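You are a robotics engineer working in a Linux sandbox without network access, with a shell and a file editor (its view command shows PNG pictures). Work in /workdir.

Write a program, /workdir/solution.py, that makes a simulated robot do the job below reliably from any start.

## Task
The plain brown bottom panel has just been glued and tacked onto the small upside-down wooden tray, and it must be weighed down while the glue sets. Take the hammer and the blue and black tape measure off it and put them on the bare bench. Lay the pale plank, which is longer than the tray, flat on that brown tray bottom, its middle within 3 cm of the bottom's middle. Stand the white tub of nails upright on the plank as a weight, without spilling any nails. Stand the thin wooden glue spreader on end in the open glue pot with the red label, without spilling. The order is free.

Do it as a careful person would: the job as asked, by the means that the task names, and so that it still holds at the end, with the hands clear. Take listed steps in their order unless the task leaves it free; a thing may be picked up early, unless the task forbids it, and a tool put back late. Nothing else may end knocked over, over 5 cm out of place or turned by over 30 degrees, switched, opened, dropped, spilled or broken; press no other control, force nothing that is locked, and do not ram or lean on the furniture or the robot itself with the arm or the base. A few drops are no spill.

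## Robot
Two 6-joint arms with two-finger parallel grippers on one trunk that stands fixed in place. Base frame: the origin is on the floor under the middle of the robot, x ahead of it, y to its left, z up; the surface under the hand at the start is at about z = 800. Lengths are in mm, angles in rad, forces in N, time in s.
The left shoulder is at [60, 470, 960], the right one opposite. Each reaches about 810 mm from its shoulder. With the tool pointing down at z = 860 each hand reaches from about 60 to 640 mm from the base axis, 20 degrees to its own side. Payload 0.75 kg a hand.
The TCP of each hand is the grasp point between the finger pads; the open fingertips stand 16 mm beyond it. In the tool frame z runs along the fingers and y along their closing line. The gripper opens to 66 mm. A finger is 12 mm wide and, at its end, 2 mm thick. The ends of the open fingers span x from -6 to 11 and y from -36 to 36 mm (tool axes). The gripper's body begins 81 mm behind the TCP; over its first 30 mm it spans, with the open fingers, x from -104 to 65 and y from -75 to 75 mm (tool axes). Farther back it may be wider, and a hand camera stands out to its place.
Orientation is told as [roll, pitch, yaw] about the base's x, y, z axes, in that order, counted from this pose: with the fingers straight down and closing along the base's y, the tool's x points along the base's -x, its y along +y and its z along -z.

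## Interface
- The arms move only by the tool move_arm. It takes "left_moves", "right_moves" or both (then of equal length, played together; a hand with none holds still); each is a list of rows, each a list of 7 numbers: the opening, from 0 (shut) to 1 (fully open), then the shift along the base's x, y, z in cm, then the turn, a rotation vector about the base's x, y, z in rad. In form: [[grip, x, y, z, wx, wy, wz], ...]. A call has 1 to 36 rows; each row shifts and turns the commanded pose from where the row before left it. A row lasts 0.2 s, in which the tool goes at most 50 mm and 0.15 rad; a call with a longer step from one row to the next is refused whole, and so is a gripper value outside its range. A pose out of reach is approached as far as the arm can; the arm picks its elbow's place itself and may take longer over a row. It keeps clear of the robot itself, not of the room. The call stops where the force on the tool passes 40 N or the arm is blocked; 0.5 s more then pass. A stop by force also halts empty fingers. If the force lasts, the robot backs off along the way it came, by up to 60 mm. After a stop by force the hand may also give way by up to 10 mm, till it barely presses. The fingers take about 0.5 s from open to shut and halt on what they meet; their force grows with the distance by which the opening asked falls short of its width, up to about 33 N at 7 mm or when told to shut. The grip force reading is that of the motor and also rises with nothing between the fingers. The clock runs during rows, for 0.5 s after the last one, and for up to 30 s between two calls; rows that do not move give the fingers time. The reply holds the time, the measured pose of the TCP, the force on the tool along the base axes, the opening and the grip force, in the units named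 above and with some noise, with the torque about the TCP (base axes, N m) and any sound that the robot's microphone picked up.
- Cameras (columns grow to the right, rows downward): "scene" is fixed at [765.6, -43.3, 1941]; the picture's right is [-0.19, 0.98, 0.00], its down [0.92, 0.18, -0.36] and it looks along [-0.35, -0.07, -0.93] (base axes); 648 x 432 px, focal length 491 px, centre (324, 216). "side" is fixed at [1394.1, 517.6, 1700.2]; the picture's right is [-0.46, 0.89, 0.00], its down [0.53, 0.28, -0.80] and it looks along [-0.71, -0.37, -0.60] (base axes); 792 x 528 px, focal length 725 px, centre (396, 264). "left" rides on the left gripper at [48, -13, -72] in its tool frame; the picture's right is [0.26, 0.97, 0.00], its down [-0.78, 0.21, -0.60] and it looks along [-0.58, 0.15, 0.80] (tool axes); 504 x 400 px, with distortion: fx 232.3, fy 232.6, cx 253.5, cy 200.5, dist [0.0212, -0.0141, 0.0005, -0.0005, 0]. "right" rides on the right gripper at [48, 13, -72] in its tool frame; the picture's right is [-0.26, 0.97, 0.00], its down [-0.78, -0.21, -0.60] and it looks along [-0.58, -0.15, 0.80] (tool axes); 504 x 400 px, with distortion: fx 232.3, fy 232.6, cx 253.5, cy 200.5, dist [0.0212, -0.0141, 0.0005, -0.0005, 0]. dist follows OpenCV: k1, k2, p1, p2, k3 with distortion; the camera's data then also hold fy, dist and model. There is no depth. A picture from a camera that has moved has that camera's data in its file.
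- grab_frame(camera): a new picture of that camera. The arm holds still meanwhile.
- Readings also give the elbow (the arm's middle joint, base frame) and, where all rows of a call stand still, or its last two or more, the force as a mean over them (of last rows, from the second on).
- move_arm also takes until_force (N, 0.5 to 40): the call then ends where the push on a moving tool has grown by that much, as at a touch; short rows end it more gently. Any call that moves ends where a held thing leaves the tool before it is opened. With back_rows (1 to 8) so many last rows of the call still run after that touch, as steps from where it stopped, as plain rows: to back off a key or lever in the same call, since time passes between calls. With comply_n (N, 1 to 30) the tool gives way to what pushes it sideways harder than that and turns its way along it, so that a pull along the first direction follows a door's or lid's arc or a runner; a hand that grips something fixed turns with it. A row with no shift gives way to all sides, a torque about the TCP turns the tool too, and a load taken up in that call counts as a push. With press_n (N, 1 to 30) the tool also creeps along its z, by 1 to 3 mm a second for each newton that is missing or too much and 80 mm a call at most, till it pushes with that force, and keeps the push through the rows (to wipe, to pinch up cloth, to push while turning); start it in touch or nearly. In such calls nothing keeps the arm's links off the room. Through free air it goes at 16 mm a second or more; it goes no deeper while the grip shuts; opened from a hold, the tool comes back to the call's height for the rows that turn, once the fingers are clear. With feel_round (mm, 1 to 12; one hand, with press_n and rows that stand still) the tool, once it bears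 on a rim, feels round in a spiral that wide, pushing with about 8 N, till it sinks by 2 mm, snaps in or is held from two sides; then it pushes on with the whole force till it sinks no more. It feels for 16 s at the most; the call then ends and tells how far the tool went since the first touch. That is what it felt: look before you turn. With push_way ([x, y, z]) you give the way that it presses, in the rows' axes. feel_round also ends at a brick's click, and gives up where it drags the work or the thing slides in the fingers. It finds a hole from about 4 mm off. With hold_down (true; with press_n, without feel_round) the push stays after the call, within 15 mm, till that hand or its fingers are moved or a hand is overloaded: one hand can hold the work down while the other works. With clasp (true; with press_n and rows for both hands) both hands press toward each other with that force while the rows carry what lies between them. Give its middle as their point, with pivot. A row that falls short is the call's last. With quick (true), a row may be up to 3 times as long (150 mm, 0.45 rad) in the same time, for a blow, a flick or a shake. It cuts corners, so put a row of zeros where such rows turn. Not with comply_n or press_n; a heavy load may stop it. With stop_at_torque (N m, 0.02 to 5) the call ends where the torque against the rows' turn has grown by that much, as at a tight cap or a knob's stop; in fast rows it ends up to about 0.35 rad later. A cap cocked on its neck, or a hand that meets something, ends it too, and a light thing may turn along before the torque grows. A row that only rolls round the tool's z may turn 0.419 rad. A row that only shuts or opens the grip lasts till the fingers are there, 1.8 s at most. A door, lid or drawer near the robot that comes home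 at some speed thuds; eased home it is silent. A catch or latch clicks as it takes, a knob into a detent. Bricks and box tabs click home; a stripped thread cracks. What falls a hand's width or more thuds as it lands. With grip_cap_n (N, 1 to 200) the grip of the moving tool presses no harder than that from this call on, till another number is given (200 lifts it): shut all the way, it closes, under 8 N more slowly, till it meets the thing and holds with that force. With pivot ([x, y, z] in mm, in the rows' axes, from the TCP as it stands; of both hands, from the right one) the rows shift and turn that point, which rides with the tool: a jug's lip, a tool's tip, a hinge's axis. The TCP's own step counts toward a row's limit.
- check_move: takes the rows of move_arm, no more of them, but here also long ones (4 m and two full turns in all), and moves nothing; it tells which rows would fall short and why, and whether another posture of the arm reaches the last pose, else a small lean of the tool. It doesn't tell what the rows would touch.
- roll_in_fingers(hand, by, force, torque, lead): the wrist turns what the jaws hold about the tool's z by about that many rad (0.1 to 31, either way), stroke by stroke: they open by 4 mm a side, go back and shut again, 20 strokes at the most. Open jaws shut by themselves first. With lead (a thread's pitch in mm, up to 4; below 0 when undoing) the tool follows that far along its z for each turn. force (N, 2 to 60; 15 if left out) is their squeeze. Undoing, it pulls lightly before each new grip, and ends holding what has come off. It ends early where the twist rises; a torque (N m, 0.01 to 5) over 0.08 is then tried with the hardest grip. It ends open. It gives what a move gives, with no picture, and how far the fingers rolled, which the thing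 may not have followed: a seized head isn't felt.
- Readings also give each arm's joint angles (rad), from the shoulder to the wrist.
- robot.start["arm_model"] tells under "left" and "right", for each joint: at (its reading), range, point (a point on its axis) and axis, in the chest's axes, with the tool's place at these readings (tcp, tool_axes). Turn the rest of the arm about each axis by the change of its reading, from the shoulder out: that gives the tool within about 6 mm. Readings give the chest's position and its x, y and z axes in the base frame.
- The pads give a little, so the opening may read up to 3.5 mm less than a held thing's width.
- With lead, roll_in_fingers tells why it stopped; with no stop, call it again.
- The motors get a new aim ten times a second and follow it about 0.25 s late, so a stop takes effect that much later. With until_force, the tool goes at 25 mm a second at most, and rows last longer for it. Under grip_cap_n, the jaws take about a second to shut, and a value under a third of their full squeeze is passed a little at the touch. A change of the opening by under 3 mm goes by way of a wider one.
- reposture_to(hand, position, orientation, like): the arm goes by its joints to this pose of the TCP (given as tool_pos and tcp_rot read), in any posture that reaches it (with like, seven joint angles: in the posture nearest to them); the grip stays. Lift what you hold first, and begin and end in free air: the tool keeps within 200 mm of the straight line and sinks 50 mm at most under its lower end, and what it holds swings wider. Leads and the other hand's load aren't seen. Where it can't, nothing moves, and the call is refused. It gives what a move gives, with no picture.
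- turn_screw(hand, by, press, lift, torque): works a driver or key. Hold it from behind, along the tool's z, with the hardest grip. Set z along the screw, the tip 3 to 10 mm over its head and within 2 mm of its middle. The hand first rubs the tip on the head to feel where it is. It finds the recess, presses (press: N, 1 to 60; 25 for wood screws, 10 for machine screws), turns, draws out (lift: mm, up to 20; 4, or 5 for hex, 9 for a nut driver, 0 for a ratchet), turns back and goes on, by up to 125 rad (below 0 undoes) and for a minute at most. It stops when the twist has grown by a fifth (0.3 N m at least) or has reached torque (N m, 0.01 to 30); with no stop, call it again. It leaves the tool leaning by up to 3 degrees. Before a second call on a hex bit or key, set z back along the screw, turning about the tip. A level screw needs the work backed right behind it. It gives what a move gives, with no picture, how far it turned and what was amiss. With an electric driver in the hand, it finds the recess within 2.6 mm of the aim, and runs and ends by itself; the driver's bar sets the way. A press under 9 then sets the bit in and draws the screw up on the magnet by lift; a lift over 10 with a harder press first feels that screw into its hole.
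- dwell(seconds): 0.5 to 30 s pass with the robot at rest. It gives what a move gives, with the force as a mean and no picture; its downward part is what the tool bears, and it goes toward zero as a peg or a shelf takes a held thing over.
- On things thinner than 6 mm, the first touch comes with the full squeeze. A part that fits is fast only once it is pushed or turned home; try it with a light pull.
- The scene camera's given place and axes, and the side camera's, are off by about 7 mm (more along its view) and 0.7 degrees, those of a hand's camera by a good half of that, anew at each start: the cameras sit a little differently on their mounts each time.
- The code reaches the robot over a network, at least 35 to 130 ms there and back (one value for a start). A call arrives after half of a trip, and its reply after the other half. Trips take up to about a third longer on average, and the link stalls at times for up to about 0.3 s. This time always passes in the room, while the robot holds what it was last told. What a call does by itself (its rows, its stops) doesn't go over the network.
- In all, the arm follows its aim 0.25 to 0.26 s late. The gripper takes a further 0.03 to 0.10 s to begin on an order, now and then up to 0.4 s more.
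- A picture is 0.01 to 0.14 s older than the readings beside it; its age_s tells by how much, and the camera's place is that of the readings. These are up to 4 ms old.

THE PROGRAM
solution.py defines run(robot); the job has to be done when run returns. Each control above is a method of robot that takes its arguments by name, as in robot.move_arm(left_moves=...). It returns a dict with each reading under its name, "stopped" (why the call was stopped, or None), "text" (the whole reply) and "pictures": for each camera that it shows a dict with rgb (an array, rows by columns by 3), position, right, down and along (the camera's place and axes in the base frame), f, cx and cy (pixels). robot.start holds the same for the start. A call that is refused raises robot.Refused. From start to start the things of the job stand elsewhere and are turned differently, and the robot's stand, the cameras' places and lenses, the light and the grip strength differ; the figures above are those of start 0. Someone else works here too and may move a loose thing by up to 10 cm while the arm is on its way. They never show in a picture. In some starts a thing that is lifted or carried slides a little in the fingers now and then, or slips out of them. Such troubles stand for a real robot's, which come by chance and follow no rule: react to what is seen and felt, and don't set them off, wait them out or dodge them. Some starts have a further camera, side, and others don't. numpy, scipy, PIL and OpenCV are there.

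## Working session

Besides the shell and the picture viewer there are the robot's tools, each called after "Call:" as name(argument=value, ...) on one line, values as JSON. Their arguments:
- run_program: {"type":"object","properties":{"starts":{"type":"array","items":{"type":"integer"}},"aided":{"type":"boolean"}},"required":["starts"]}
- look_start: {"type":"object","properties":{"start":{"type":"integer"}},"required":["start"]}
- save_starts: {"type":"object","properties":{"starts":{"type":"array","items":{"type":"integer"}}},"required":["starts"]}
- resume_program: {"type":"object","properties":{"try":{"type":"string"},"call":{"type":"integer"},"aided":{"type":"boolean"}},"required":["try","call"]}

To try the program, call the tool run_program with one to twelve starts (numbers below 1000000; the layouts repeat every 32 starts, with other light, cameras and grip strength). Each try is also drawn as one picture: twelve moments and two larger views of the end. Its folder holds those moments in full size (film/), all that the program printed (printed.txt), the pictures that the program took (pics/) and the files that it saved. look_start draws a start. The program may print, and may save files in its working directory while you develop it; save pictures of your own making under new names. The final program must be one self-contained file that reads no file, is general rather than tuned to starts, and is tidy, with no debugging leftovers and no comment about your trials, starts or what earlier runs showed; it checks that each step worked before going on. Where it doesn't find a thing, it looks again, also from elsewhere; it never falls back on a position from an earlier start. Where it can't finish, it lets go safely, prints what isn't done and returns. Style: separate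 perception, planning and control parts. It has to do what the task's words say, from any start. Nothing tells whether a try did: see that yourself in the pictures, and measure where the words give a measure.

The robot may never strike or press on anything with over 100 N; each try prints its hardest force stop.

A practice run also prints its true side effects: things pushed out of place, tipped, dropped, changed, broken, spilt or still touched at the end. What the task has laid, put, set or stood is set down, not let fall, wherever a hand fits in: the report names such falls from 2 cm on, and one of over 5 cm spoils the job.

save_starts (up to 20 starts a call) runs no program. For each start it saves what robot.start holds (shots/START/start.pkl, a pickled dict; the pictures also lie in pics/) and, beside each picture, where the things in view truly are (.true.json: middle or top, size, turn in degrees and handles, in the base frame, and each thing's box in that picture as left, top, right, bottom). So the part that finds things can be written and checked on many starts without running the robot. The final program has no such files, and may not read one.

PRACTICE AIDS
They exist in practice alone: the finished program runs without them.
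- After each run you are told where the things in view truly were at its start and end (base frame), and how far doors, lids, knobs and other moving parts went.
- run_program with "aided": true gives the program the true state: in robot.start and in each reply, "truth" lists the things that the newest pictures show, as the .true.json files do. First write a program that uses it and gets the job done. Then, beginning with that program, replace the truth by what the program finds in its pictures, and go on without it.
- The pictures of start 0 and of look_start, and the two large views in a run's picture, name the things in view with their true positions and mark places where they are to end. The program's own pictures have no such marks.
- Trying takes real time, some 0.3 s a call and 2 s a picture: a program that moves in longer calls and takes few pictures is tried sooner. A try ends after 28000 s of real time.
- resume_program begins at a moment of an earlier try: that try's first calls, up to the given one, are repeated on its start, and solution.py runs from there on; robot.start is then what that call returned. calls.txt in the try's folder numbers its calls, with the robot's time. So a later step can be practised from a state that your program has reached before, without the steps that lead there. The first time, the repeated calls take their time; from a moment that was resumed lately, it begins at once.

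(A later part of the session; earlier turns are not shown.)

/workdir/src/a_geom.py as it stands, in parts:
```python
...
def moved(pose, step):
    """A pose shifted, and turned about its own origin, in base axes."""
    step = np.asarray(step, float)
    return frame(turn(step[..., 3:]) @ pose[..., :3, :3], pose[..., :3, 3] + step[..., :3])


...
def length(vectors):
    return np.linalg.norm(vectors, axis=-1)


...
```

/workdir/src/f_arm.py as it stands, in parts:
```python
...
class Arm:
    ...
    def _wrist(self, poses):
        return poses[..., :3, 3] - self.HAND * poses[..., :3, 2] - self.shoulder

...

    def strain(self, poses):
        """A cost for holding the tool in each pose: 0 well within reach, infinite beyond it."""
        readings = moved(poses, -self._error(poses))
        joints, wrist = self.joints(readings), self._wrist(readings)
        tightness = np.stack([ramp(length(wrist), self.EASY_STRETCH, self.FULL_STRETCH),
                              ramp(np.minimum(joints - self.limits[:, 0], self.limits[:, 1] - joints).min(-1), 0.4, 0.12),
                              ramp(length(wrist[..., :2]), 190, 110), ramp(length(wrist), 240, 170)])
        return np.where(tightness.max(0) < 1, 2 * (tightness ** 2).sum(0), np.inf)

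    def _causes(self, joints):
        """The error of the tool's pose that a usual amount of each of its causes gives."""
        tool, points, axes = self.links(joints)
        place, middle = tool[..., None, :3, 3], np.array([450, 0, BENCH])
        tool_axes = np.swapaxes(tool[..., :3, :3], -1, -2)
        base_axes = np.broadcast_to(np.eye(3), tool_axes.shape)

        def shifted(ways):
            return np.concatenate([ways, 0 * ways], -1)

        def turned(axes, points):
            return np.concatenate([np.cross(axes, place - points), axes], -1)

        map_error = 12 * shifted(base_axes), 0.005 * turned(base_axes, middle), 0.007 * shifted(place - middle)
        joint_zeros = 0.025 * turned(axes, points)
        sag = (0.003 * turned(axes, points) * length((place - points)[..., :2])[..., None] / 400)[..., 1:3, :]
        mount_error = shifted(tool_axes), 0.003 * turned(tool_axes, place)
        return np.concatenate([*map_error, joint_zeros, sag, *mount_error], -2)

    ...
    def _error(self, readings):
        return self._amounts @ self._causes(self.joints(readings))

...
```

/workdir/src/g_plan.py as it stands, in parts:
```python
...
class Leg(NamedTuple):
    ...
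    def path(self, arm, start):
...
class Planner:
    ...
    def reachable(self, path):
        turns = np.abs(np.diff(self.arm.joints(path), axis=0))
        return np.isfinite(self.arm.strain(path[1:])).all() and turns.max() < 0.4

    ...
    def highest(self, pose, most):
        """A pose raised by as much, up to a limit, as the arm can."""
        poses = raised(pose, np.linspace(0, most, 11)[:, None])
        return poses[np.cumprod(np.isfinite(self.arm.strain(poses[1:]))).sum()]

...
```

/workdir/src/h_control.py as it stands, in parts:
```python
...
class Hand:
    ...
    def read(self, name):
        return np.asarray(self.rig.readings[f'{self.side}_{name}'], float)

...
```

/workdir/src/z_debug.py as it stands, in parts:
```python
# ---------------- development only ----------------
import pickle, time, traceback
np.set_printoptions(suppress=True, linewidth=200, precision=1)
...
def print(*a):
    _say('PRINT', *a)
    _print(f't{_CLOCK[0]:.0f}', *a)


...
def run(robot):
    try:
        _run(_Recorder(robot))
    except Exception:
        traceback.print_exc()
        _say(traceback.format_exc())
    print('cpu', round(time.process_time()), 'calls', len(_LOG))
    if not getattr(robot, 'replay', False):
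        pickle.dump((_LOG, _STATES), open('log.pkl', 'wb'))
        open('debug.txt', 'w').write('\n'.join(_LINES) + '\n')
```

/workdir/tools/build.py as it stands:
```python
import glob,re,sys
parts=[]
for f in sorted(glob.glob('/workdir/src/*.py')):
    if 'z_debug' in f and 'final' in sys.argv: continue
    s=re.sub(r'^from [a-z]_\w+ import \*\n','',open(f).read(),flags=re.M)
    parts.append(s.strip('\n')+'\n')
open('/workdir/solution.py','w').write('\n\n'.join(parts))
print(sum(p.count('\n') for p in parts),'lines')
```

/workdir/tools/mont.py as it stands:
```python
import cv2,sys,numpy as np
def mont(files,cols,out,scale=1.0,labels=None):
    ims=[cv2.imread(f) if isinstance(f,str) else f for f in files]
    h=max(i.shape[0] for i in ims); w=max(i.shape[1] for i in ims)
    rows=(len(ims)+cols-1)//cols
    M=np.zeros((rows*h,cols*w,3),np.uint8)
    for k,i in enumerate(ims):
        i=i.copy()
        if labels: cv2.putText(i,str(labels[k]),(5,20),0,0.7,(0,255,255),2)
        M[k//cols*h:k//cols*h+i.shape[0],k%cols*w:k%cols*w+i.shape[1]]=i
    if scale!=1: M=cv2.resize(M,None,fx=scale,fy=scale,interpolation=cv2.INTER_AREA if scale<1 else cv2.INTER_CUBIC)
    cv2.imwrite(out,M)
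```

Call:
run_program(starts=[32,33,37,38,47,57,58,62], aided=true)

```text
start 32: the program ran to its end; ended at 573 s after 282 calls; force stops 0; side effects: none; picture: runs/012_start32/film.png
truly, at the start (base frame, mm): tape measure middle [504.0, -19.0, 885.0], turned -85.0 degrees; concrete bench top [980.0, 60.0, 800.0], turned 90.0 degrees; hammer middle [585.0, 4.0, 863.0], turned 90.0 degrees; plank middle [389.0, -35.0, 810.0], turned 90.0 degrees; tray bottom middle [560.0, 52.0, 849.0], turned 90.0 degrees; nail tub middle [466.0, 278.0, 827.0], turned -29.0 degrees; glue spreader middle [492.0, 459.0, 805.0], turned -22.0 degrees; glue pot top [313.0, 256.0, 804.0], turned 158.0 degrees; sanding block middle [360.0, -570.0, 815.0], turned 98.0 degrees; tray frame middle [530.0, -635.0, 823.0], turned 94.0 degrees; glue pot middle [313.0, 256.0, 858.0], turned 158.0 degrees; long slat middle [495.0, -910.0, 806.0], turned 88.0 degrees; short slat middle [350.0, -950.0, 806.0], turned 86.0 degrees; short slat middle [420.0, -955.0, 806.0], turned 93.0 degrees; long slat middle [570.0, -915.0, 806.0], turned 92.0 degrees; dry leaf middle [705.0, -572.0, 803.0], turned 33.0 degrees
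truly, at the end (base frame, mm): tape measure middle [480.0, -150.0, 833.0], turned -86.0 degrees; concrete bench top [980.0, 60.0, 800.0], turned 90.0 degrees; hammer middle [672.0, 273.0, 811.0], turned 120.0 degrees; plank middle [562.0, 51.0, 862.0], turned 90.0 degrees; tray bottom middle [560.0, 52.0, 849.0], turned 90.0 degrees; nail tub middle [559.0, 55.0, 899.0], turned -2.0 degrees; glue spreader middle [329.0, 258.0, 898.0], turned 3.0 degrees; timber block middle [400.0, 800.0, 822.0], turned 95.0 degrees; short slat middle [350.0, -950.0, 806.0], turned 86.0 degrees; sanding block middle [360.0, -570.0, 815.0], turned 98.0 degrees
t137 Setback: no clear way for the left hand
t168 Setback: no clear way for the left hand
t200 Setback: no clear way for the left hand
t231 Setback: no clear way for the left hand
t262 Setback: no clear way for the left hand
t292 Setback: no clear way for the left hand
t573 cpu 153 calls 283

start 33: the program ran to its end; ended at 522 s after 313 calls; force stops 1, the hardest at 40 N; side effects: none; picture: runs/012_start33/film.png
truly, at the start (base frame, mm): tape measure middle [535.0, -100.0, 885.0], turned 90.0 degrees; concrete bench top [930.0, 10.0, 800.0], turned 90.0 degrees; hammer middle [611.0, -88.0, 863.0], turned 90.0 degrees; plank middle [319.0, -13.0, 810.0], turned 90.0 degrees; tray bottom middle [585.0, -40.0, 849.0], turned 90.0 degrees; nail tub middle [622.0, 215.0, 827.0], turned 73.0 degrees; glue spreader middle [420.0, 425.0, 805.0], turned 144.0 degrees; glue pot top [418.0, 250.0, 804.0], turned 18.0 degrees; sanding block middle [310.0, -620.0, 815.0], turned 98.0 degrees; tray frame middle [480.0, -685.0, 823.0], turned 94.0 degrees; glue pot middle [418.0, 250.0, 858.0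], turned 18.0 degrees; long slat middle [445.0, -960.0, 806.0], turned 88.0 degrees; short slat middle [300.0, -1000.0, 806.0], turned 86.0 degrees; dry leaf middle [655.0, -622.0, 803.0], turned 33.0 degrees; short slat middle [370.0, -1005.0, 806.0], turned 93.0 degrees; long slat middle [520.0, -965.0, 806.0], turned 92.0 degrees
truly, at the end (base frame, mm): tape measure middle [564.0, -303.0, 833.0], turned 90.0 degrees; concrete bench top [930.0, 10.0, 800.0], turned 90.0 degrees; hammer middle [424.0, -308.0, 811.0], turned 68.0 degrees; plank middle [584.0, -53.0, 862.0], turned 76.0 degrees; tray bottom middle [585.0, -40.0, 849.0], turned 90.0 degrees; nail tub middle [586.0, -39.0, 899.0], turned 10.0 degrees; glue spreader middle [433.0, 256.0, 898.0], turned 18.0 degrees; timber block middle [350.0, 750.0, 822.0], turned 95.0 degrees; sanding block middle [310.0, -620.0, 815.0], turned 98.0 degrees; short slat middle [300.0, -1000.0, 806.0], turned 86.0 degrees
t156 Setback: the right arm stopped: stopped in row 1 (right hand): the force on the tool passed its limit at 40 N (the readings are from after the stop); the commanded pose is now the measured one
t522 cpu 145 calls 314

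start 37: the program ran to its end; ended at 408 s after 242 calls; force stops 0; side effects: none; picture: runs/012_start37/film.png
truly, at the start (base frame, mm): tape measure middle [460.0, -66.0, 885.0], turned 90.0 degrees; concrete bench top [930.0, 110.0, 800.0], turned 90.0 degrees; hammer middle [535.0, -54.0, 863.0], turned 90.0 degrees; plank middle [342.0, -161.0, 810.0], turned 90.0 degrees; tray bottom middle [510.0, -6.0, 849.0], turned 90.0 degrees; nail tub middle [552.0, 254.0, 827.0], turned -152.0 degrees; glue spreader middle [484.0, 438.0, 805.0], turned 43.0 degrees; glue pot top [319.0, 146.0, 804.0], turned -89.0 degrees; glue pot middle [319.0, 146.0, 858.0], turned -89.0 degrees; tray frame middle [510.0, -6.0, 823.0], turned 90.0 degrees; dry leaf middle [618.0, -330.0, 805.0], turned 26.0 degrees
truly, at the end (base frame, mm): tape measure middle [497.0, -288.0, 833.0], turned 75.0 degrees; concrete bench top [930.0, 110.0, 800.0], turned 90.0 degrees; hammer middle [392.0, 262.0, 811.0], turned 135.0 degrees; plank middle [514.0, -5.0, 862.0], turned 83.0 degrees; tray bottom middle [510.0, -7.0, 849.0], turned 90.0 degrees; nail tub middle [510.0, -11.0, 899.0], turned 167.0 degrees; glue spreader middle [302.0, 151.0, 897.0], turned 171.0 degrees; glue pot top [319.0, 146.0, 804.0], turned -89.0 degrees; timber block middle [350.0, 850.0, 822.0], turned 95.0 degrees; short slat middle [300.0, -900.0, 806.0], turned 86.0 degrees; sanding block middle [310.0, -520.0, 815.0], turned 98.0 degrees
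t205 Setback: not where it was: plank
t408 cpu 104 calls 243

start 38: the program ran to its end; ended at 449 s after 266 calls; force stops 0; side effects: none; picture: runs/012_start38/film.png
truly, at the start (base frame, mm): tape measure middle [510.0, -221.0, 885.0], turned 90.0 degrees; concrete bench top [980.0, 60.0, 800.0], turned 90.0 degrees; hammer middle [585.0, -209.0, 863.0], turned 90.0 degrees; plank middle [433.0, -201.0, 810.0], turned 90.0 degrees; tray bottom middle [560.0, -161.0, 849.0], turned 90.0 degrees; nail tub middle [611.0, 125.0, 827.0], turned 60.0 degrees; glue spreader middle [458.0, 330.0, 805.0], turned -46.0 degrees; glue pot middle [455.0, 156.0, 858.0], turned 88.0 degrees; tray frame middle [560.0, -161.0, 823.0], turned 90.0 degrees; sanding block middle [360.0, -570.0, 815.0], turned 98.0 degrees; dry leaf middle [668.0, -380.0, 805.0], turned 26.0 degrees
truly, at the end (base frame, mm): tape measure middle [337.0, -254.0, 833.0], turned 90.0 degrees; concrete bench top [980.0, 60.0, 800.0], turned 90.0 degrees; hammer middle [460.0, -431.0, 811.0], turned 14.0 degrees; plank middle [562.0, -160.0, 862.0], turned 90.0 degrees; tray bottom middle [560.0, -161.0, 849.0], turned 90.0 degrees; nail tub middle [569.0, -158.0, 899.0], turned -11.0 degrees; glue spreader middle [452.0, 174.0, 897.0], turned 119.0 degrees; timber block middle [400.0, 800.0, 822.0], turned 95.0 degrees; short slat middle [350.0, -950.0, 806.0], turned 86.0 degrees; sanding block middle [360.0, -570.0, 815.0], turned 98.0 degrees
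t449 cpu 113 calls 267

start 47: the program ran to its end; ended at 453 s after 194 calls; force stops 0; side effects: none; picture: runs/012_start47/film.png
truly, at the start (base frame, mm): tape measure middle [510.0, -176.0, 885.0], turned 90.0 degrees; concrete bench top [980.0, 60.0, 800.0], turned 90.0 degrees; hammer middle [585.0, -164.0, 863.0], turned 90.0 degrees; plank middle [330.0, -156.0, 810.0], turned 90.0 degrees; tray bottom middle [560.0, -116.0, 849.0], turned 90.0 degrees; nail tub middle [609.0, 106.0, 827.0], turned -152.0 degrees; glue spreader middle [506.0, 379.0, 805.0], turned -89.0 degrees; glue pot top [335.0, 197.0, 804.0], turned -116.0 degrees; glue pot middle [335.0, 197.0, 858.0], turned -116.0 degrees; tray frame middle [560.0, -116.0, 823.0], turned 90.0 degrees; dry leaf middle [668.0, -380.0, 805.0], turned 26.0 degrees; sanding block middle [360.0, -570.0, 815.0], turned 98.0 degrees
truly, at the end (base frame, mm): tape measure middle [421.0, -222.0, 833.0], turned 89.0 degrees; concrete bench top [980.0, 60.0, 800.0], turned 90.0 degrees; hammer middle [585.0, -164.0, 863.0], turned 90.0 degrees; plank middle [330.0, -156.0, 810.0], turned 90.0 degrees; tray bottom middle [560.0, -116.0, 849.0], turned 90.0 degrees; nail tub middle [609.0, 106.0, 827.0], turned -152.0 degrees; glue spreader middle [329.0, 180.0, 897.0], turned -102.0 degrees; glue pot top [335.0, 197.0, 804.0], turned -116.0 degrees; timber block middle [400.0, 800.0, 822.0], turned 95.0 degrees; short slat middle [350.0, -950.0, 806.0], turned 86.0 degrees
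t138 Setback: no clear way for the right hand
t167 Setback: no clear way for the right hand
t196 Setback: no clear way for the right hand
t224 Setback: no clear way for the right hand
t252 Setback: no clear way for the right hand
t280 Setback: no clear way for the right hand
t308 Setback: no clear way for the right hand
t354 Setback: the glue spreader slipped out of the fingers
t453 Not done: the hammer onto the bare bench
t453 Not done: the plank onto the middle of the tray
t453 Not done: the nail tub onto the plank
t453 cpu 139 calls 195

start 57: the program ran to its end; ended at 444 s after 245 calls; force stops 0; side effects: none; picture: runs/012_start57/film.png
truly, at the start (base frame, mm): tape measure middle [457.0, -196.0, 885.0], turned 88.0 degrees; concrete bench top [930.0, 60.0, 800.0], turned 90.0 degrees; hammer middle [535.0, -189.0, 863.0], turned 90.0 degrees; plank middle [375.0, -152.0, 810.0], turned 90.0 degrees; tray bottom middle [510.0, -141.0, 849.0], turned 90.0 degrees; nail tub middle [535.0, 97.0, 827.0], turned -174.0 degrees; glue spreader middle [417.0, 150.0, 805.0], turned -97.0 degrees; glue pot top [308.0, 191.0, 804.0], turned -48.0 degrees; glue pot middle [308.0, 191.0, 858.0], turned -48.0 degrees; tray frame middle [510.0, -141.0, 823.0], turned 90.0 degrees
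truly, at the end (base frame, mm): tape measure middle [544.0, -426.0, 833.0], turned 88.0 degrees; hammer middle [380.0, -423.0, 811.0], turned 15.0 degrees; plank middle [509.0, -152.0, 862.0], turned 104.0 degrees; tray bottom middle [510.0, -141.0, 849.0], turned 90.0 degrees; nail tub middle [509.0, -146.0, 899.0], turned 124.0 degrees; glue spreader middle [487.0, 90.0, 805.0], turned -95.0 degrees; glue pot top [308.0, 191.0, 804.0], turned -48.0 degrees; timber block middle [350.0, 800.0, 822.0], turned 95.0 degrees; sanding block middle [310.0, -570.0, 815.0], turned 98.0 degrees
t434 Setback: the fingers missed the glue spreader
t444 Not done: the glue spreader into the pot
t444 cpu 179 calls 246

start 58: the program ran to its end; ended at 923 s after 536 calls; force stops 0; side effects: none; picture: runs/012_start58/film.png
truly, at the start (base frame, mm): tape measure middle [510.0, -107.0, 885.0], turned 90.0 degrees; concrete bench top [980.0, 60.0, 800.0], turned 90.0 degrees; hammer middle [586.0, -95.0, 863.0], turned 90.0 degrees; plank middle [405.0, -178.0, 810.0], turned 90.0 degrees; tray bottom middle [560.0, -47.0, 849.0], turned 90.0 degrees; nail tub middle [605.0, 185.0, 827.0], turned -104.0 degrees; glue spreader middle [412.0, 475.0, 805.0], turned -137.0 degrees; glue pot top [405.0, 328.0, 804.0], turned -17.0 degrees; glue pot middle [405.0, 328.0, 858.0], turned -17.0 degrees; tray frame middle [560.0, -47.0, 823.0], turned 90.0 degrees
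truly, at the end (base frame, mm): tape measure middle [578.0, -361.0, 833.0], turned 75.0 degrees; hammer middle [512.0, -356.0, 811.0], turned 71.0 degrees; plank middle [590.0, 655.0, 844.0], turned -98.0 degrees; tray bottom middle [558.0, -44.0, 849.0], turned 90.0 degrees; nail tub middle [551.0, 306.0, 827.0], turned -12.0 degrees; glue spreader middle [412.0, 475.0, 805.0], turned -137.0 degrees; glue pot top [405.0, 328.0, 804.0], turned -17.0 degrees; sanding block middle [360.0, -570.0, 815.0], turned 98.0 degrees; short slat middle [350.0, -950.0, 806.0], turned 86.0 degrees
t396 Setback: not where it was: glue spreader
t419 Setback: not where it was: glue spreader
t444 Setback: not where it was: glue spreader
t484 Setback: the fingers missed the glue spreader
t526 Setback: the fingers missed the glue spreader
t789 Setback: not where it was: tray
t855 Setback: the place for the nail tub cannot be made sure of
t897 Setback: not where it was: glue spreader
t915 Setback: not where it was: glue spreader
t923 Not done: the nail tub onto the plank
t923 Not done: the glue spreader into the pot
t923 cpu 251 calls 537

start 62: the program ran to its end; ended at 499 s after 304 calls; force stops 0; side effects: none; picture: runs/012_start62/film.png
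truly, at the start (base frame, mm): tape measure middle [456.0, -153.0, 885.0], turned 83.0 degrees; concrete bench top [930.0, 110.0, 800.0], turned 90.0 degrees; hammer middle [536.0, -153.0, 863.0], turned 90.0 degrees; plank middle [381.0, -149.0, 810.0], turned 90.0 degrees; tray bottom middle [510.0, -105.0, 849.0], turned 90.0 degrees; nail tub middle [535.0, 104.0, 827.0], turned 97.0 degrees; glue spreader middle [361.0, 408.0, 805.0], turned 14.0 degrees; glue pot top [453.0, 268.0, 804.0], turned 68.0 degrees; glue pot middle [453.0, 268.0, 858.0], turned 68.0 degrees; tray frame middle [510.0, -105.0, 823.0], turned 90.0 degrees
truly, at the end (base frame, mm): tape measure middle [295.0, -231.0, 833.0], turned 83.0 degrees; concrete bench top [930.0, 110.0, 800.0], turned 90.0 degrees; hammer middle [546.0, -398.0, 811.0], turned 150.0 degrees; plank middle [512.0, -104.0, 862.0], turned 90.0 degrees; tray bottom middle [510.0, -105.0, 849.0], turned 90.0 degrees; nail tub middle [512.0, -106.0, 899.0], turned 5.0 degrees; glue spreader middle [468.0, 256.0, 906.0], turned -27.0 degrees; glue pot top [453.0, 268.0, 804.0], turned 68.0 degrees; short slat middle [300.0, -900.0, 806.0], turned 86.0 degrees; sanding block middle [310.0, -520.0, 815.0], turned 98.0 degrees; long slat middle [445.0, -860.0, 806.0], turned 88.0 degrees
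t499 cpu 126 calls 305
```

```bash
cd /workdir && ls runs/012_start58; cat > tools/dbg.sh <<'E'
#!/bin/bash
# dbg.sh RUN from to [all]
f=/workdir/runs/$1/debug.txt
awk -v a=${2:-0} -v b=${3:-99999} '{n=substr($1,2)+0; if(n>=a&&n<=b) print}' $f | if [ -z "$4" ]; then grep -v "  send\|  learn\|locate FAILED\|  mount\|track lost \[\]"; else cat; fi | sed 's/  */ /g' | cut -c1-${W:-220}
E
chmod +x tools/dbg.sh; tools/dbg.sh 012_start58 0 400
```

```text
calls.txt
film
film.png
pics
printed.txt
solution.pyawk: fatal: cannot open file `/workdir/runs/012_start58/debug.txt' for reading: No such file or directory
```

View /workdir/runs/012_start58/film.png

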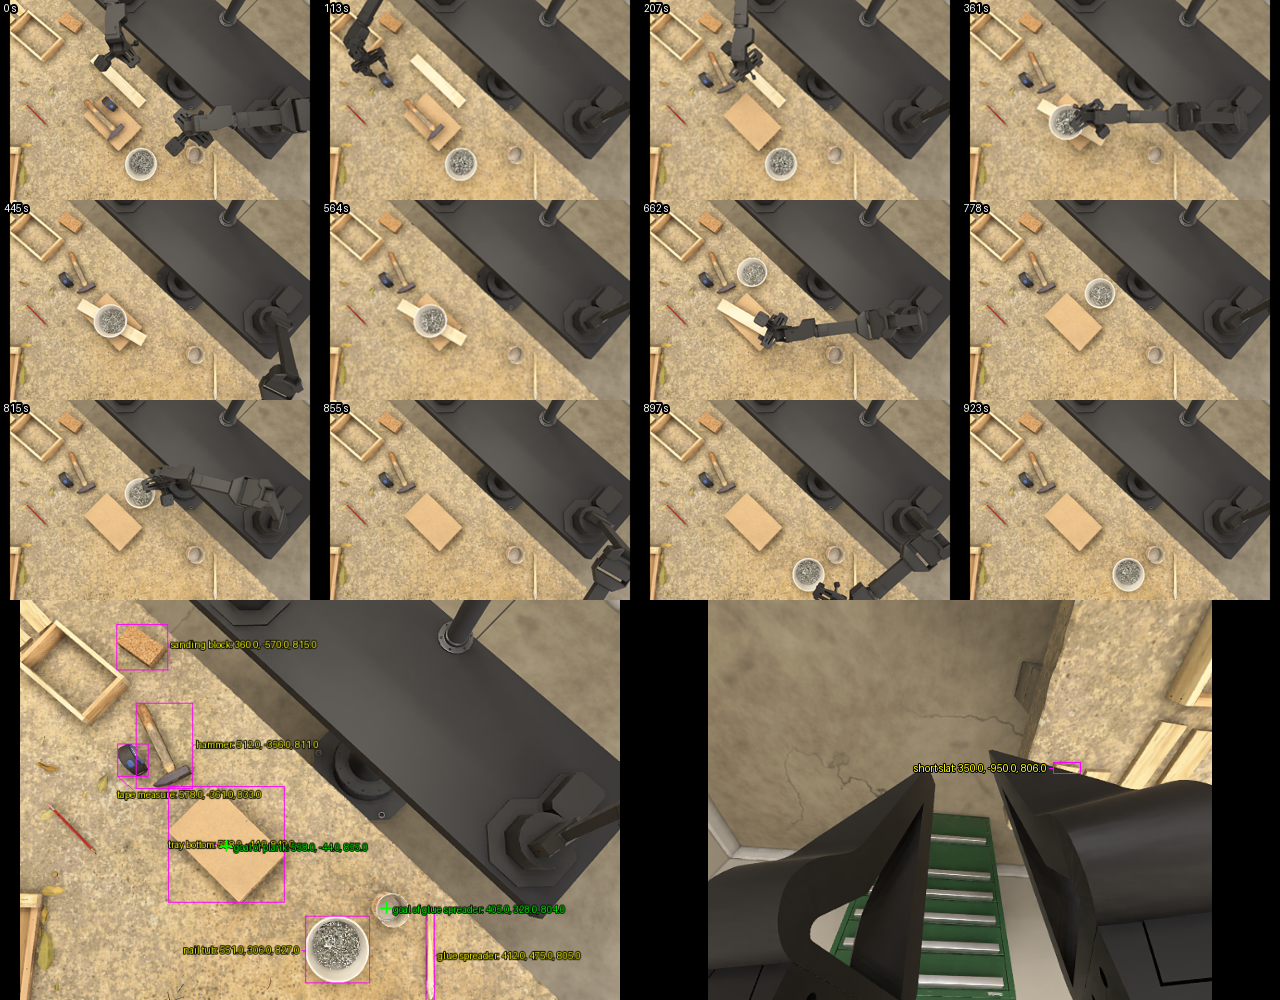

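```bash
cd /workdir && for d in runs/012* runs/010* runs/009*; do echo $d $(ls $d | tr '\n' ' ') $(ls $d/pics | grep -c png) $(grep -c grab $d/calls.txt) $(du -sm $d/pics | cut -f1); done; ls runs/012_start58/pics | grep -v "png\|left.json\|right.json\|scene.json" | head; cat runs/012_start58/printed.txt | tail -3; grep -n "pickle.dump\|open(" runs/010_start17/solution.py runs/012_start58/solution.py; ls -la /workdir /workdir/pics | head -30
```

```text
runs/012_start32 calls.txt film film.png pics printed.txt solution.py 82 78 27
runs/012_start33 calls.txt film film.png pics printed.txt solution.py 85 81 29
runs/012_start37 calls.txt film film.png pics printed.txt solution.py 69 65 24
runs/012_start38 calls.txt film film.png pics printed.txt solution.py 75 71 26
runs/012_start47 calls.txt film film.png pics printed.txt solution.py 63 59 24
runs/012_start57 calls.txt film film.png pics printed.txt solution.py 69 65 23
runs/012_start58 calls.txt film film.png pics printed.txt solution.py 152 148 53
runs/012_start62 calls.txt film film.png pics printed.txt solution.py 86 82 30
runs/010_start17 calls.txt film film.png log.pkl pics printed.txt solution.py 34 30 11
runs/010_start22 calls.txt film film.png log.pkl pics printed.txt solution.py 34 30 11
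runs/009_start10 calls.txt film film.png pics printed.txt solution.py 17 13 6
runs/009_start17 calls.txt film film.png pics printed.txt solution.py 17 13 6
runs/009_start22 calls.txt film film.png pics printed.txt solution.py 17 13 6
000_side.json
t923 Not done: the nail tub onto the plank
t923 Not done: the glue spreader into the pot
t923 cpu 251 calls 537
runs/010_start17/solution.py:133:    pickle.dump(log,open('log.pkl','wb'))
runs/012_start58/solution.py:1703:        pickle.dump((_LOG, _STATES), open('log.pkl', 'wb'))
runs/012_start58/solution.py:1704:        open('debug.txt', 'w').write('\n'.join(_LINES) + '\n')
/workdir:
total 120
drwxr-xr-x   9 agent agent  4096 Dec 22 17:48 .
drwxr-xr-x  22 root  root   4096 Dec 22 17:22 ..
drwxr-xr-x   2 agent agent  4096 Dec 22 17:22 pics
drwxr-xr-x  24 agent agent  4096 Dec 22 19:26 runs
drwxr-xr-x 102 agent agent  4096 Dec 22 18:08 shots
-rw-r--r--   1 agent agent 82339 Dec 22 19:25 solution.py
drwxr-xr-x   2 agent agent  4096 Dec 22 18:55 src
drwxr-xr-x   3 agent agent  4096 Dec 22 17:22 start0
drwxr-xr-x   2 agent agent  4096 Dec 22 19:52 tools
drwxr-xr-x   2 agent agent  4096 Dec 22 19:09 view

/workdir/pics:
total 8
drwxr-xr-x 2 agent agent 4096 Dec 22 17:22 .
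drwxr-xr-x 9 agent agent 4096 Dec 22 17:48 ..
```

```bash
cd /workdir && grep -c "log.pkl" runs/009_start10/solution.py; tail -5 runs/009_start10/printed.txt | cut -c1-200; cat > solution.py <<'E'
import os
def run(robot):
    print(os.getcwd(), os.listdir('.'))
    open('a_early.txt','w').write('x'*100)
    for k in range(56): robot.grab_frame(camera='left')
    print(os.listdir('.'))
    open('debug.txt','w').write('x'*100)
    open('log.pkl','wb').write(b'x'*100000)
    open('zz.txt','w').write('x'*100)
E
```

```text
1
                ~^^^^^^^^^^^^
  File "solution.py", line 104, in <lambda>
    C=lambda n:np.array(th[n]['centre'])
                        ~~^^^
KeyError: 'glue pot'
```

Call:
run_program(starts=[2])

```text
start 2: the program ran to its end; ended at 4 s after 56 calls; force stops 0; side effects: none; picture: runs/013_start2/film.png
truly, at the start (base frame, mm): tape measure middle [460.0, -205.0, 885.0], turned 90.0 degrees; concrete bench top [930.0, 10.0, 800.0], turned 90.0 degrees; hammer middle [535.0, -193.0, 863.0], turned 90.0 degrees; plank middle [267.0, -132.0, 810.0], turned 90.0 degrees; tray bottom middle [510.0, -145.0, 849.0], turned 90.0 degrees; nail tub middle [531.0, 139.0, 827.0], turned 142.0 degrees; glue spreader middle [407.0, 374.0, 805.0], turned 10.0 degrees; glue pot top [322.0, 202.0, 804.0], turned 63.0 degrees; glue pot middle [322.0, 202.0, 858.0], turned 63.0 degrees; tray frame middle [510.0, -145.0, 823.0], turned 90.0 degrees; twig middle [672.0, 156.0, 801.0], turned 29.0 degrees
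truly, at the end (base frame, mm): tape measure middle [460.0, -205.0, 885.0], turned 90.0 degrees; concrete bench top [930.0, 10.0, 800.0], turned 90.0 degrees; hammer middle [535.0, -193.0, 863.0], turned 90.0 degrees; plank middle [267.0, -132.0, 810.0], turned 90.0 degrees; tray bottom middle [510.0, -145.0, 849.0], turned 90.0 degrees; nail tub middle [531.0, 139.0, 827.0], turned 142.0 degrees; glue spreader middle [407.0, 374.0, 805.0], turned 10.0 degrees; glue pot top [322.0, 202.0, 804.0], turned 63.0 degrees; glue pot middle [322.0, 202.0, 858.0], turned 63.0 degrees; tray frame middle [510.0, -145.0, 823.0], turned 90.0 degrees; twig middle [672.0, 156.0, 801.0], turned 29.0 degrees
/workdir/runs/013_start2 ['.link', 'solution.py', 'printed.txt', 'pics']
['.link', 'solution.py', 'printed.txt', 'a_early.txt', 'pics']
```

```bash
cd /workdir && ls runs/013*
```

```text
a_early.txt
calls.txt
debug.txt
film
film.png
log.pkl
pics
printed.txt
solution.py
zz.txt
```

```bash
cd /workdir && sed -i "s/if not getattr(robot, 'replay', False):/if 'REPLAY' not in os.environ:/; s/^import pickle, time, traceback/import os, pickle, time, traceback/" src/z_debug.py && python3 - <<'E'
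p='src/f_arm.py'; s=open(p).read()
a=s.index("    def strain(self"); b=s.index("    def _causes")
s=s[:a]+'''    def tightness(self, poses):
        """How near the arm is to each of its limits in these poses: 0 well within it, 1 at the last safe point."""
        readings = moved(poses, -self._error(poses))
        joints, wrist = self.joints(readings), self._wrist(readings)
        slack = np.minimum(joints - self.limits[:, 0], self.limits[:, 1] - joints).min(-1)
        return np.maximum([(length(wrist) - self.EASY_STRETCH) / (self.FULL_STRETCH - self.EASY_STRETCH),
                           (0.4 - slack) / 0.28, (190 - length(wrist[..., :2])) / 80, (240 - length(wrist)) / 70], 0)

    def strain(self, poses):
        """A cost for holding the tool in each pose: 0 well within reach, infinite beyond it."""
        tightness = self.tightness(poses)
        return np.where(tightness.max(0) < 1, 2 * (tightness ** 2).sum(0), np.inf)

'''+s[b:]
open(p,'w').write(s)
p='src/g_plan.py'; s=open(p).read()
s=s.replace("return np.isfinite(self.arm.strain(path[1:])).all() and turns.max() < 0.4","return self.arm.tightness(path[1:]).max() < 1.22 and turns.max() < 0.4")
s=s.replace("np.cumprod(np.isfinite(self.arm.strain(poses[1:]))).sum()","np.cumprod(self.arm.tightness(poses[1:]).max(0) < 0.9).sum()")
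open(p,'w').write(s)
import sys,glob; sys.path.insert(0,'tools')
from mont import mont
f=sorted(glob.glob('runs/012_start57/pics/*.png'))[-6:]
mont(f,3,'view/m.png',0.7,labels=[x[-14:] for x in f])
E
python3 tools/build.py
```

```text
1690 lines
```

View /workdir/view/m.png

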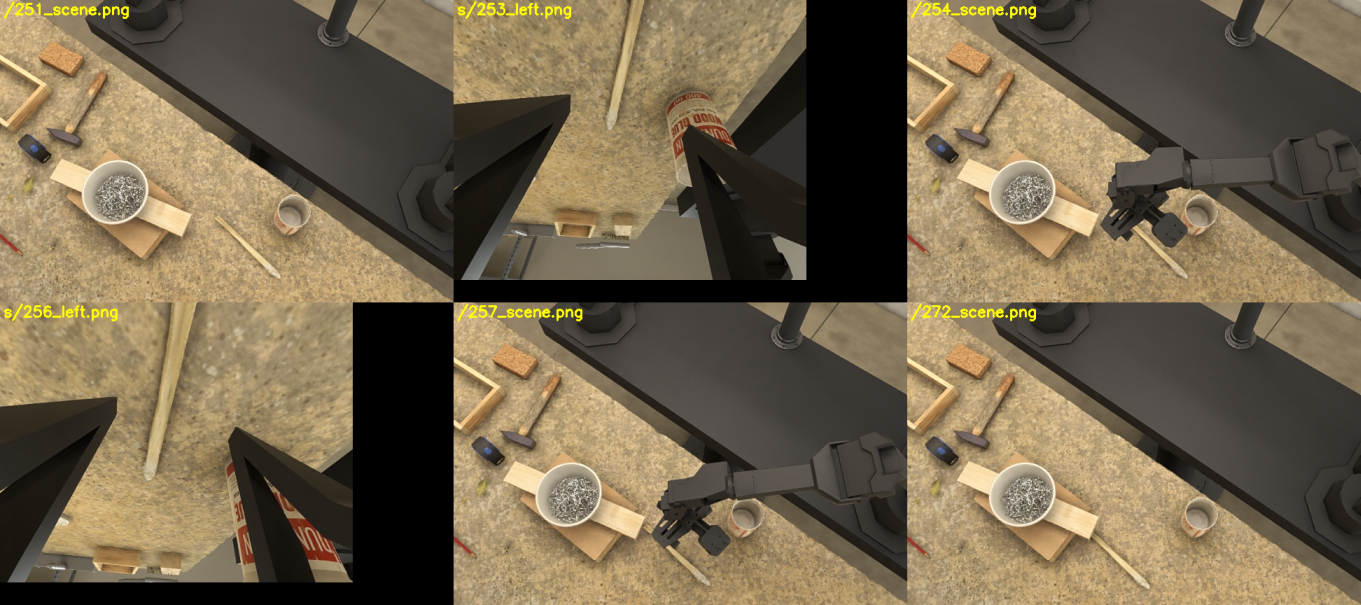

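Call:
run_program(starts=[58,33,47,37], aided=true)

```text
start 58: the program ran to its end; ended at 1126 s after 660 calls; force stops 0; side effects: nail tub tipped; picture: runs/014_start58/film.png
truly, at the start (base frame, mm): tape measure middle [510.0, -107.0, 885.0], turned 90.0 degrees; concrete bench top [980.0, 60.0, 800.0], turned 90.0 degrees; hammer middle [586.0, -95.0, 863.0], turned 90.0 degrees; plank middle [405.0, -178.0, 810.0], turned 90.0 degrees; tray bottom middle [560.0, -47.0, 849.0], turned 90.0 degrees; nail tub middle [605.0, 185.0, 827.0], turned -104.0 degrees; glue spreader middle [412.0, 475.0, 805.0], turned -137.0 degrees; glue pot top [405.0, 328.0, 804.0], turned -17.0 degrees; glue pot middle [405.0, 328.0, 858.0], turned -17.0 degrees; tray frame middle [560.0, -47.0, 823.0], turned 90.0 degrees
truly, at the end (base frame, mm): tape measure middle [572.0, -360.0, 833.0], turned 75.0 degrees; hammer middle [504.0, -351.0, 811.0], turned 72.0 degrees; plank middle [579.0, 633.0, 841.0], turned -93.0 degrees; tray bottom middle [558.0, -44.0, 849.0], turned 90.0 degrees; nail tub middle [515.0, 654.0, 856.0], turned -83.0 degrees; glue spreader middle [412.0, 475.0, 805.0], turned -137.0 degrees; glue pot top [405.0, 328.0, 804.0], turned -17.0 degrees; nail middle [399.0, 760.0, 847.0], turned 95.0 degrees; timber block middle [400.0, 800.0, 822.0], turned 95.0 degrees; sanding block middle [360.0, -570.0, 815.0], turned 98.0 degrees; short slat middle [350.0, -950.0, 806.0], turned 86.0 degrees
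t427 Setback: the fingers missed the glue spreader
t470 Setback: the fingers missed the glue spreader
t509 Setback: the fingers missed the glue spreader
t548 Setback: the fingers missed the glue spreader
t575 Setback: not where it was: tray, glue spreader
t837 Setback: not where it was: tray
t906 Setback: the place for the nail tub cannot be made sure of
t1002 Setback: not where it was: plank
t1126 Not done: the glue spreader into the pot
t1126 cpu 310 calls 661

start 33: the program ran to its end; ended at 842 s after 473 calls; force stops 1, the hardest at 40 N; side effects: none; picture: runs/014_start33/film.png
truly, at the start (base frame, mm): tape measure middle [535.0, -100.0, 885.0], turned 90.0 degrees; concrete bench top [930.0, 10.0, 800.0], turned 90.0 degrees; hammer middle [611.0, -88.0, 863.0], turned 90.0 degrees; plank middle [319.0, -13.0, 810.0], turned 90.0 degrees; tray bottom middle [585.0, -40.0, 849.0], turned 90.0 degrees; nail tub middle [622.0, 215.0, 827.0], turned 73.0 degrees; glue spreader middle [420.0, 425.0, 805.0], turned 144.0 degrees; glue pot top [418.0, 250.0, 804.0], turned 18.0 degrees; sanding block middle [310.0, -620.0, 815.0], turned 98.0 degrees; tray frame middle [480.0, -685.0, 823.0], turned 94.0 degrees; glue pot middle [418.0, 250.0, 858.0], turned 18.0 degrees; long slat middle [445.0, -960.0, 806.0], turned 88.0 degrees; short slat middle [300.0, -1000.0, 806.0], turned 86.0 degrees; dry leaf middle [655.0, -622.0, 803.0], turned 33.0 degrees; short slat middle [370.0, -1005.0, 806.0], turned 93.0 degrees; long slat middle [520.0, -965.0, 806.0], turned 92.0 degrees
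truly, at the end (base frame, mm): tape measure middle [562.0, -304.0, 833.0], turned 90.0 degrees; concrete bench top [930.0, 10.0, 800.0], turned 90.0 degrees; hammer middle [440.0, -306.0, 811.0], turned 68.0 degrees; plank middle [583.0, -52.0, 862.0], turned 76.0 degrees; tray bottom middle [585.0, -40.0, 849.0], turned 90.0 degrees; nail tub middle [580.0, -54.0, 899.0], turned -21.0 degrees; glue spreader middle [432.0, 241.0, 898.0], turned -33.0 degrees; timber block middle [350.0, 750.0, 822.0], turned 95.0 degrees; sanding block middle [310.0, -620.0, 815.0], turned 98.0 degrees; short slat middle [300.0, -1000.0, 806.0], turned 86.0 degrees
t153 Setback: the right arm stopped: stopped in row 2 (right hand): the force on the tool passed its limit at 40 N (the readings are from after the stop); the commanded pose is now the measured one
t288 Setback: not where it was: plank
t842 cpu 253 calls 474

start 47: the program ran to its end; ended at 626 s after 349 calls; force stops 2, the hardest at 40 N; side effects: none; picture: runs/014_start47/film.png
truly, at the start (base frame, mm): tape measure middle [510.0, -176.0, 885.0], turned 90.0 degrees; concrete bench top [980.0, 60.0, 800.0], turned 90.0 degrees; hammer middle [585.0, -164.0, 863.0], turned 90.0 degrees; plank middle [330.0, -156.0, 810.0], turned 90.0 degrees; tray bottom middle [560.0, -116.0, 849.0], turned 90.0 degrees; nail tub middle [609.0, 106.0, 827.0], turned -152.0 degrees; glue spreader middle [506.0, 379.0, 805.0], turned -89.0 degrees; glue pot top [335.0, 197.0, 804.0], turned -116.0 degrees; glue pot middle [335.0, 197.0, 858.0], turned -116.0 degrees; tray frame middle [560.0, -116.0, 823.0], turned 90.0 degrees; dry leaf middle [668.0, -380.0, 805.0], turned 26.0 degrees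; sanding block middle [360.0, -570.0, 815.0], turned 98.0 degrees
truly, at the end (base frame, mm): tape measure middle [421.0, -220.0, 833.0], turned 91.0 degrees; concrete bench top [980.0, 60.0, 800.0], turned 90.0 degrees; hammer middle [560.0, -393.0, 811.0], turned 159.0 degrees; plank middle [550.0, -118.0, 862.0], turned -77.0 degrees; tray bottom middle [560.0, -117.0, 849.0], turned 90.0 degrees; nail tub middle [555.0, -126.0, 899.0], turned 144.0 degrees; glue spreader middle [334.0, 215.0, 897.0], turned 94.0 degrees; glue pot top [335.0, 197.0, 804.0], turned -116.0 degrees; timber block middle [400.0, 800.0, 822.0], turned 95.0 degrees; short slat middle [350.0, -950.0, 806.0], turned 86.0 degrees
t260 Setback: the right arm stopped: stopped in row 27 (right hand): the force on the tool passed its limit at 40 N (the readings are from after the stop); the commanded pose is now the measured one
solution.py:1682: RuntimeWarning: invalid value encountered in arccos
  _say('HELD', _place(t), 'tilt', round(np.degrees(np.arccos(t.pose[2, 2])), 1), _truth(t.name), 'open', hand.opening)
t534 Setback: the left arm stopped: stopped in row 15 (left hand): the force on the tool passed its limit at 40 N (the readings are from after the stop); the commanded pose is now the measured one
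t535 Setback: no clear way for the glue spreader
t626 cpu 172 calls 350

start 37: the program ran to its end; ended at 409 s after 240 calls; force stops 0; side effects: none; picture: runs/014_start37/film.png
truly, at the start (base frame, mm): tape measure middle [460.0, -66.0, 885.0], turned 90.0 degrees; concrete bench top [930.0, 110.0, 800.0], turned 90.0 degrees; hammer middle [535.0, -54.0, 863.0], turned 90.0 degrees; plank middle [342.0, -161.0, 810.0], turned 90.0 degrees; tray bottom middle [510.0, -6.0, 849.0], turned 90.0 degrees; nail tub middle [552.0, 254.0, 827.0], turned -152.0 degrees; glue spreader middle [484.0, 438.0, 805.0], turned 43.0 degrees; glue pot top [319.0, 146.0, 804.0], turned -89.0 degrees; glue pot middle [319.0, 146.0, 858.0], turned -89.0 degrees; tray frame middle [510.0, -6.0, 823.0], turned 90.0 degrees; dry leaf middle [618.0, -330.0, 805.0], turned 26.0 degrees
truly, at the end (base frame, mm): tape measure middle [497.0, -287.0, 833.0], turned 75.0 degrees; concrete bench top [930.0, 110.0, 800.0], turned 90.0 degrees; hammer middle [392.0, 263.0, 811.0], turned 135.0 degrees; plank middle [513.0, -8.0, 862.0], turned 82.0 degrees; tray bottom middle [509.0, -7.0, 849.0], turned 90.0 degrees; nail tub middle [509.0, -10.0, 899.0], turned 166.0 degrees; glue spreader middle [324.0, 127.0, 906.0], turned -77.0 degrees; glue pot top [319.0, 146.0, 804.0], turned -89.0 degrees; timber block middle [350.0, 850.0, 822.0], turned 95.0 degrees; short slat middle [300.0, -900.0, 806.0], turned 86.0 degrees; sanding block middle [310.0, -520.0, 815.0], turned 98.0 degrees
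t202 Setback: not where it was: plank
t409 cpu 106 calls 241
```

```bash
cd /workdir && ls runs/014_start58 && W=200 tools/dbg.sh 014_start58 0 420 | grep -v HELD | head -60
```

```text
calls.txt
debug.txt
film
film.png
log.pkl
pics
printed.txt
solution.py
[7 t15] find ['tray [556. -54. 826.] 89', 'plank [ 399. -184. 810.] 90', 'nail tub [603. 180. 827.] 0', 'tape meas [ 507. -114. 886.] 90', 'hammer [ 566. -102. 864.] -89', 'glue pot [403. 326. 858.] 0
[17 t50] find ['tray [556. -54. 826.] 89', 'plank [ 399. -184. 810.] 90', 'nail tub [603. 180. 827.] 0', 'tape meas [ 506. -113. 886.] 91', 'hammer [ 582. -103. 864.] -89', 'glue pot [404. 324. 858.] 
[17 t50] PLAN tape measure aside_goal ('right', 2.9, 'tips', array([ 0., -0., 27.]), 'z', array([ 3.4, -0. , -9.4]), 'direct', True)
[32 t88] TAKEN tape measure open 31.5 grip 33.0
[51 t108] LOWERED [ 0.9 0.9 0.2 0.1 0.2 -0.3] tape meas [ 566. -369. 834.] 75
[59 t120] PLAN hammer aside_goal ('right', 8.0, 'tips', array([ 0., -28., 8.]), 'z', array([-2. , 6.1, -7.6]), 'direct', True)
[74 t155] TAKEN hammer open 23.2 grip 33.5
[98 t179] LOWERED [ 2.5 1.3 0.2 -0.4 -1.2 0.3] hammer [ 499. -360. 813.] -108
[106 t190] PLAN plank plank_goal ('right', 10.7, 'tips', array([-0., -0., 5.]), 'z', array([ 0., 0., -10.]), 'direct', False)
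[119 t225] TAKEN plank open 53.4 grip 32.5
[140 t242] LOWERED [ 2.3 2.3 -1. 0.6 -0.7 -0.2] plank [ 327. -203. 809.] 89
[148 t254] PLAN plank plank_goal ('left', 9.5, 'tips', array([45., 0., 10.]), 'z', array([-6.4, 0. , -7.7]), 'direct', True)
[164 t294] TAKEN plank open 53.4 grip 33.1
[188 t318] LOWERED [-0.3 -2.3 -1.6 -1.3 -0.6 -0.3] plank [556. -56. 862.] 103
[196 t333] PLAN nail tub tub_goal ('left', 3.3, 'tips', array([-61.6, 0. , 27. ]), 'z', array([ 1.9, -4.7, -8.6]), 'direct', True)
[210 t360] TAKEN nail tub open 3.7 grip 32.7
[230 t382] LOWERED [-0.3 0.1 -0.8 0.2 -0.1 -0.3] nail tub [555. -51. 898.] -2
[238 t397] PLAN glue spreader pot_goal ('left', 1.8, 'tips', array([-42. , -0. , 3.4]), 'z', array([ 1.7, -0. , -9.8]), 'direct', True)
[256 t427] PRINT Setback: the fingers missed the glue spreader
[260 t437] PLAN glue spreader pot_goal ('left', 1.8, 'tips', array([-42. , -0. , 3.4]), 'z', array([ 1.7, -0. , -9.8]), 'direct', True)
[280 t470] PRINT Setback: the fingers missed the glue spreader
[284 t479] PLAN glue spreader pot_goal ('left', 1.8, 'tips', array([-42. , 0. , 3.4]), 'z', array([ 1.7, -0. , -9.8]), 'direct', True)
[300 t509] PRINT Setback: the fingers missed the glue spreader
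[304 t518] PLAN glue spreader pot_goal ('left', 1.8, 'tips', array([-42. , 0. , 3.4]), 'z', array([ 1.7, -0. , -9.8]), 'direct', True)
[320 t548] PRINT Setback: the fingers missed the glue spreader
[324 t558] PLAN glue spreader pot_goal ('left', 1.8, 'tips', array([-42. , 0. , 3.4]), 'z', array([ 1.7, -0. , -9.8]), 'direct', True)
[332 t575] PRINT Setback: not where it was: tray, glue spreader
[336 t586] track lost ['tray'] ['tray [544. -45. 826.] 80', 'plank [556. -51. 862.] 103', 'nail tub [558. -50. 899.] 0', 'tape meas [ 566. -368. 834.] 77', 'hammer [ 497. -358. 811.] -108', 'glue pot 
[336 t586] find ['tray MISSING']
[346 t616] find ['tray [575. 678. 826.] 82']
[346 t616] PLAN nail tub aside_goal ('right', 2.5, 'tips', array([-59.5, -15.9, 27. ]), 'z', array([ 1.1, 3.8, -9.2]), 'direct', True)
[361 t645] TAKEN nail tub open 3.5 grip 33.3
[380 t666] LOWERED [ 2.5 1.5 -0.4 0.8 -0.8 -0.9] nail tub [ 388. -219. 828.] 14
[388 t677] PLAN plank plank_goal ('left', 6.3, 'tips', array([45. , -0. , 11.7]), 'z', array([-5.6, -1.6, -8.1]), 'direct', True)
[403 t724] TAKEN plank open 55.5 grip 32.6
```

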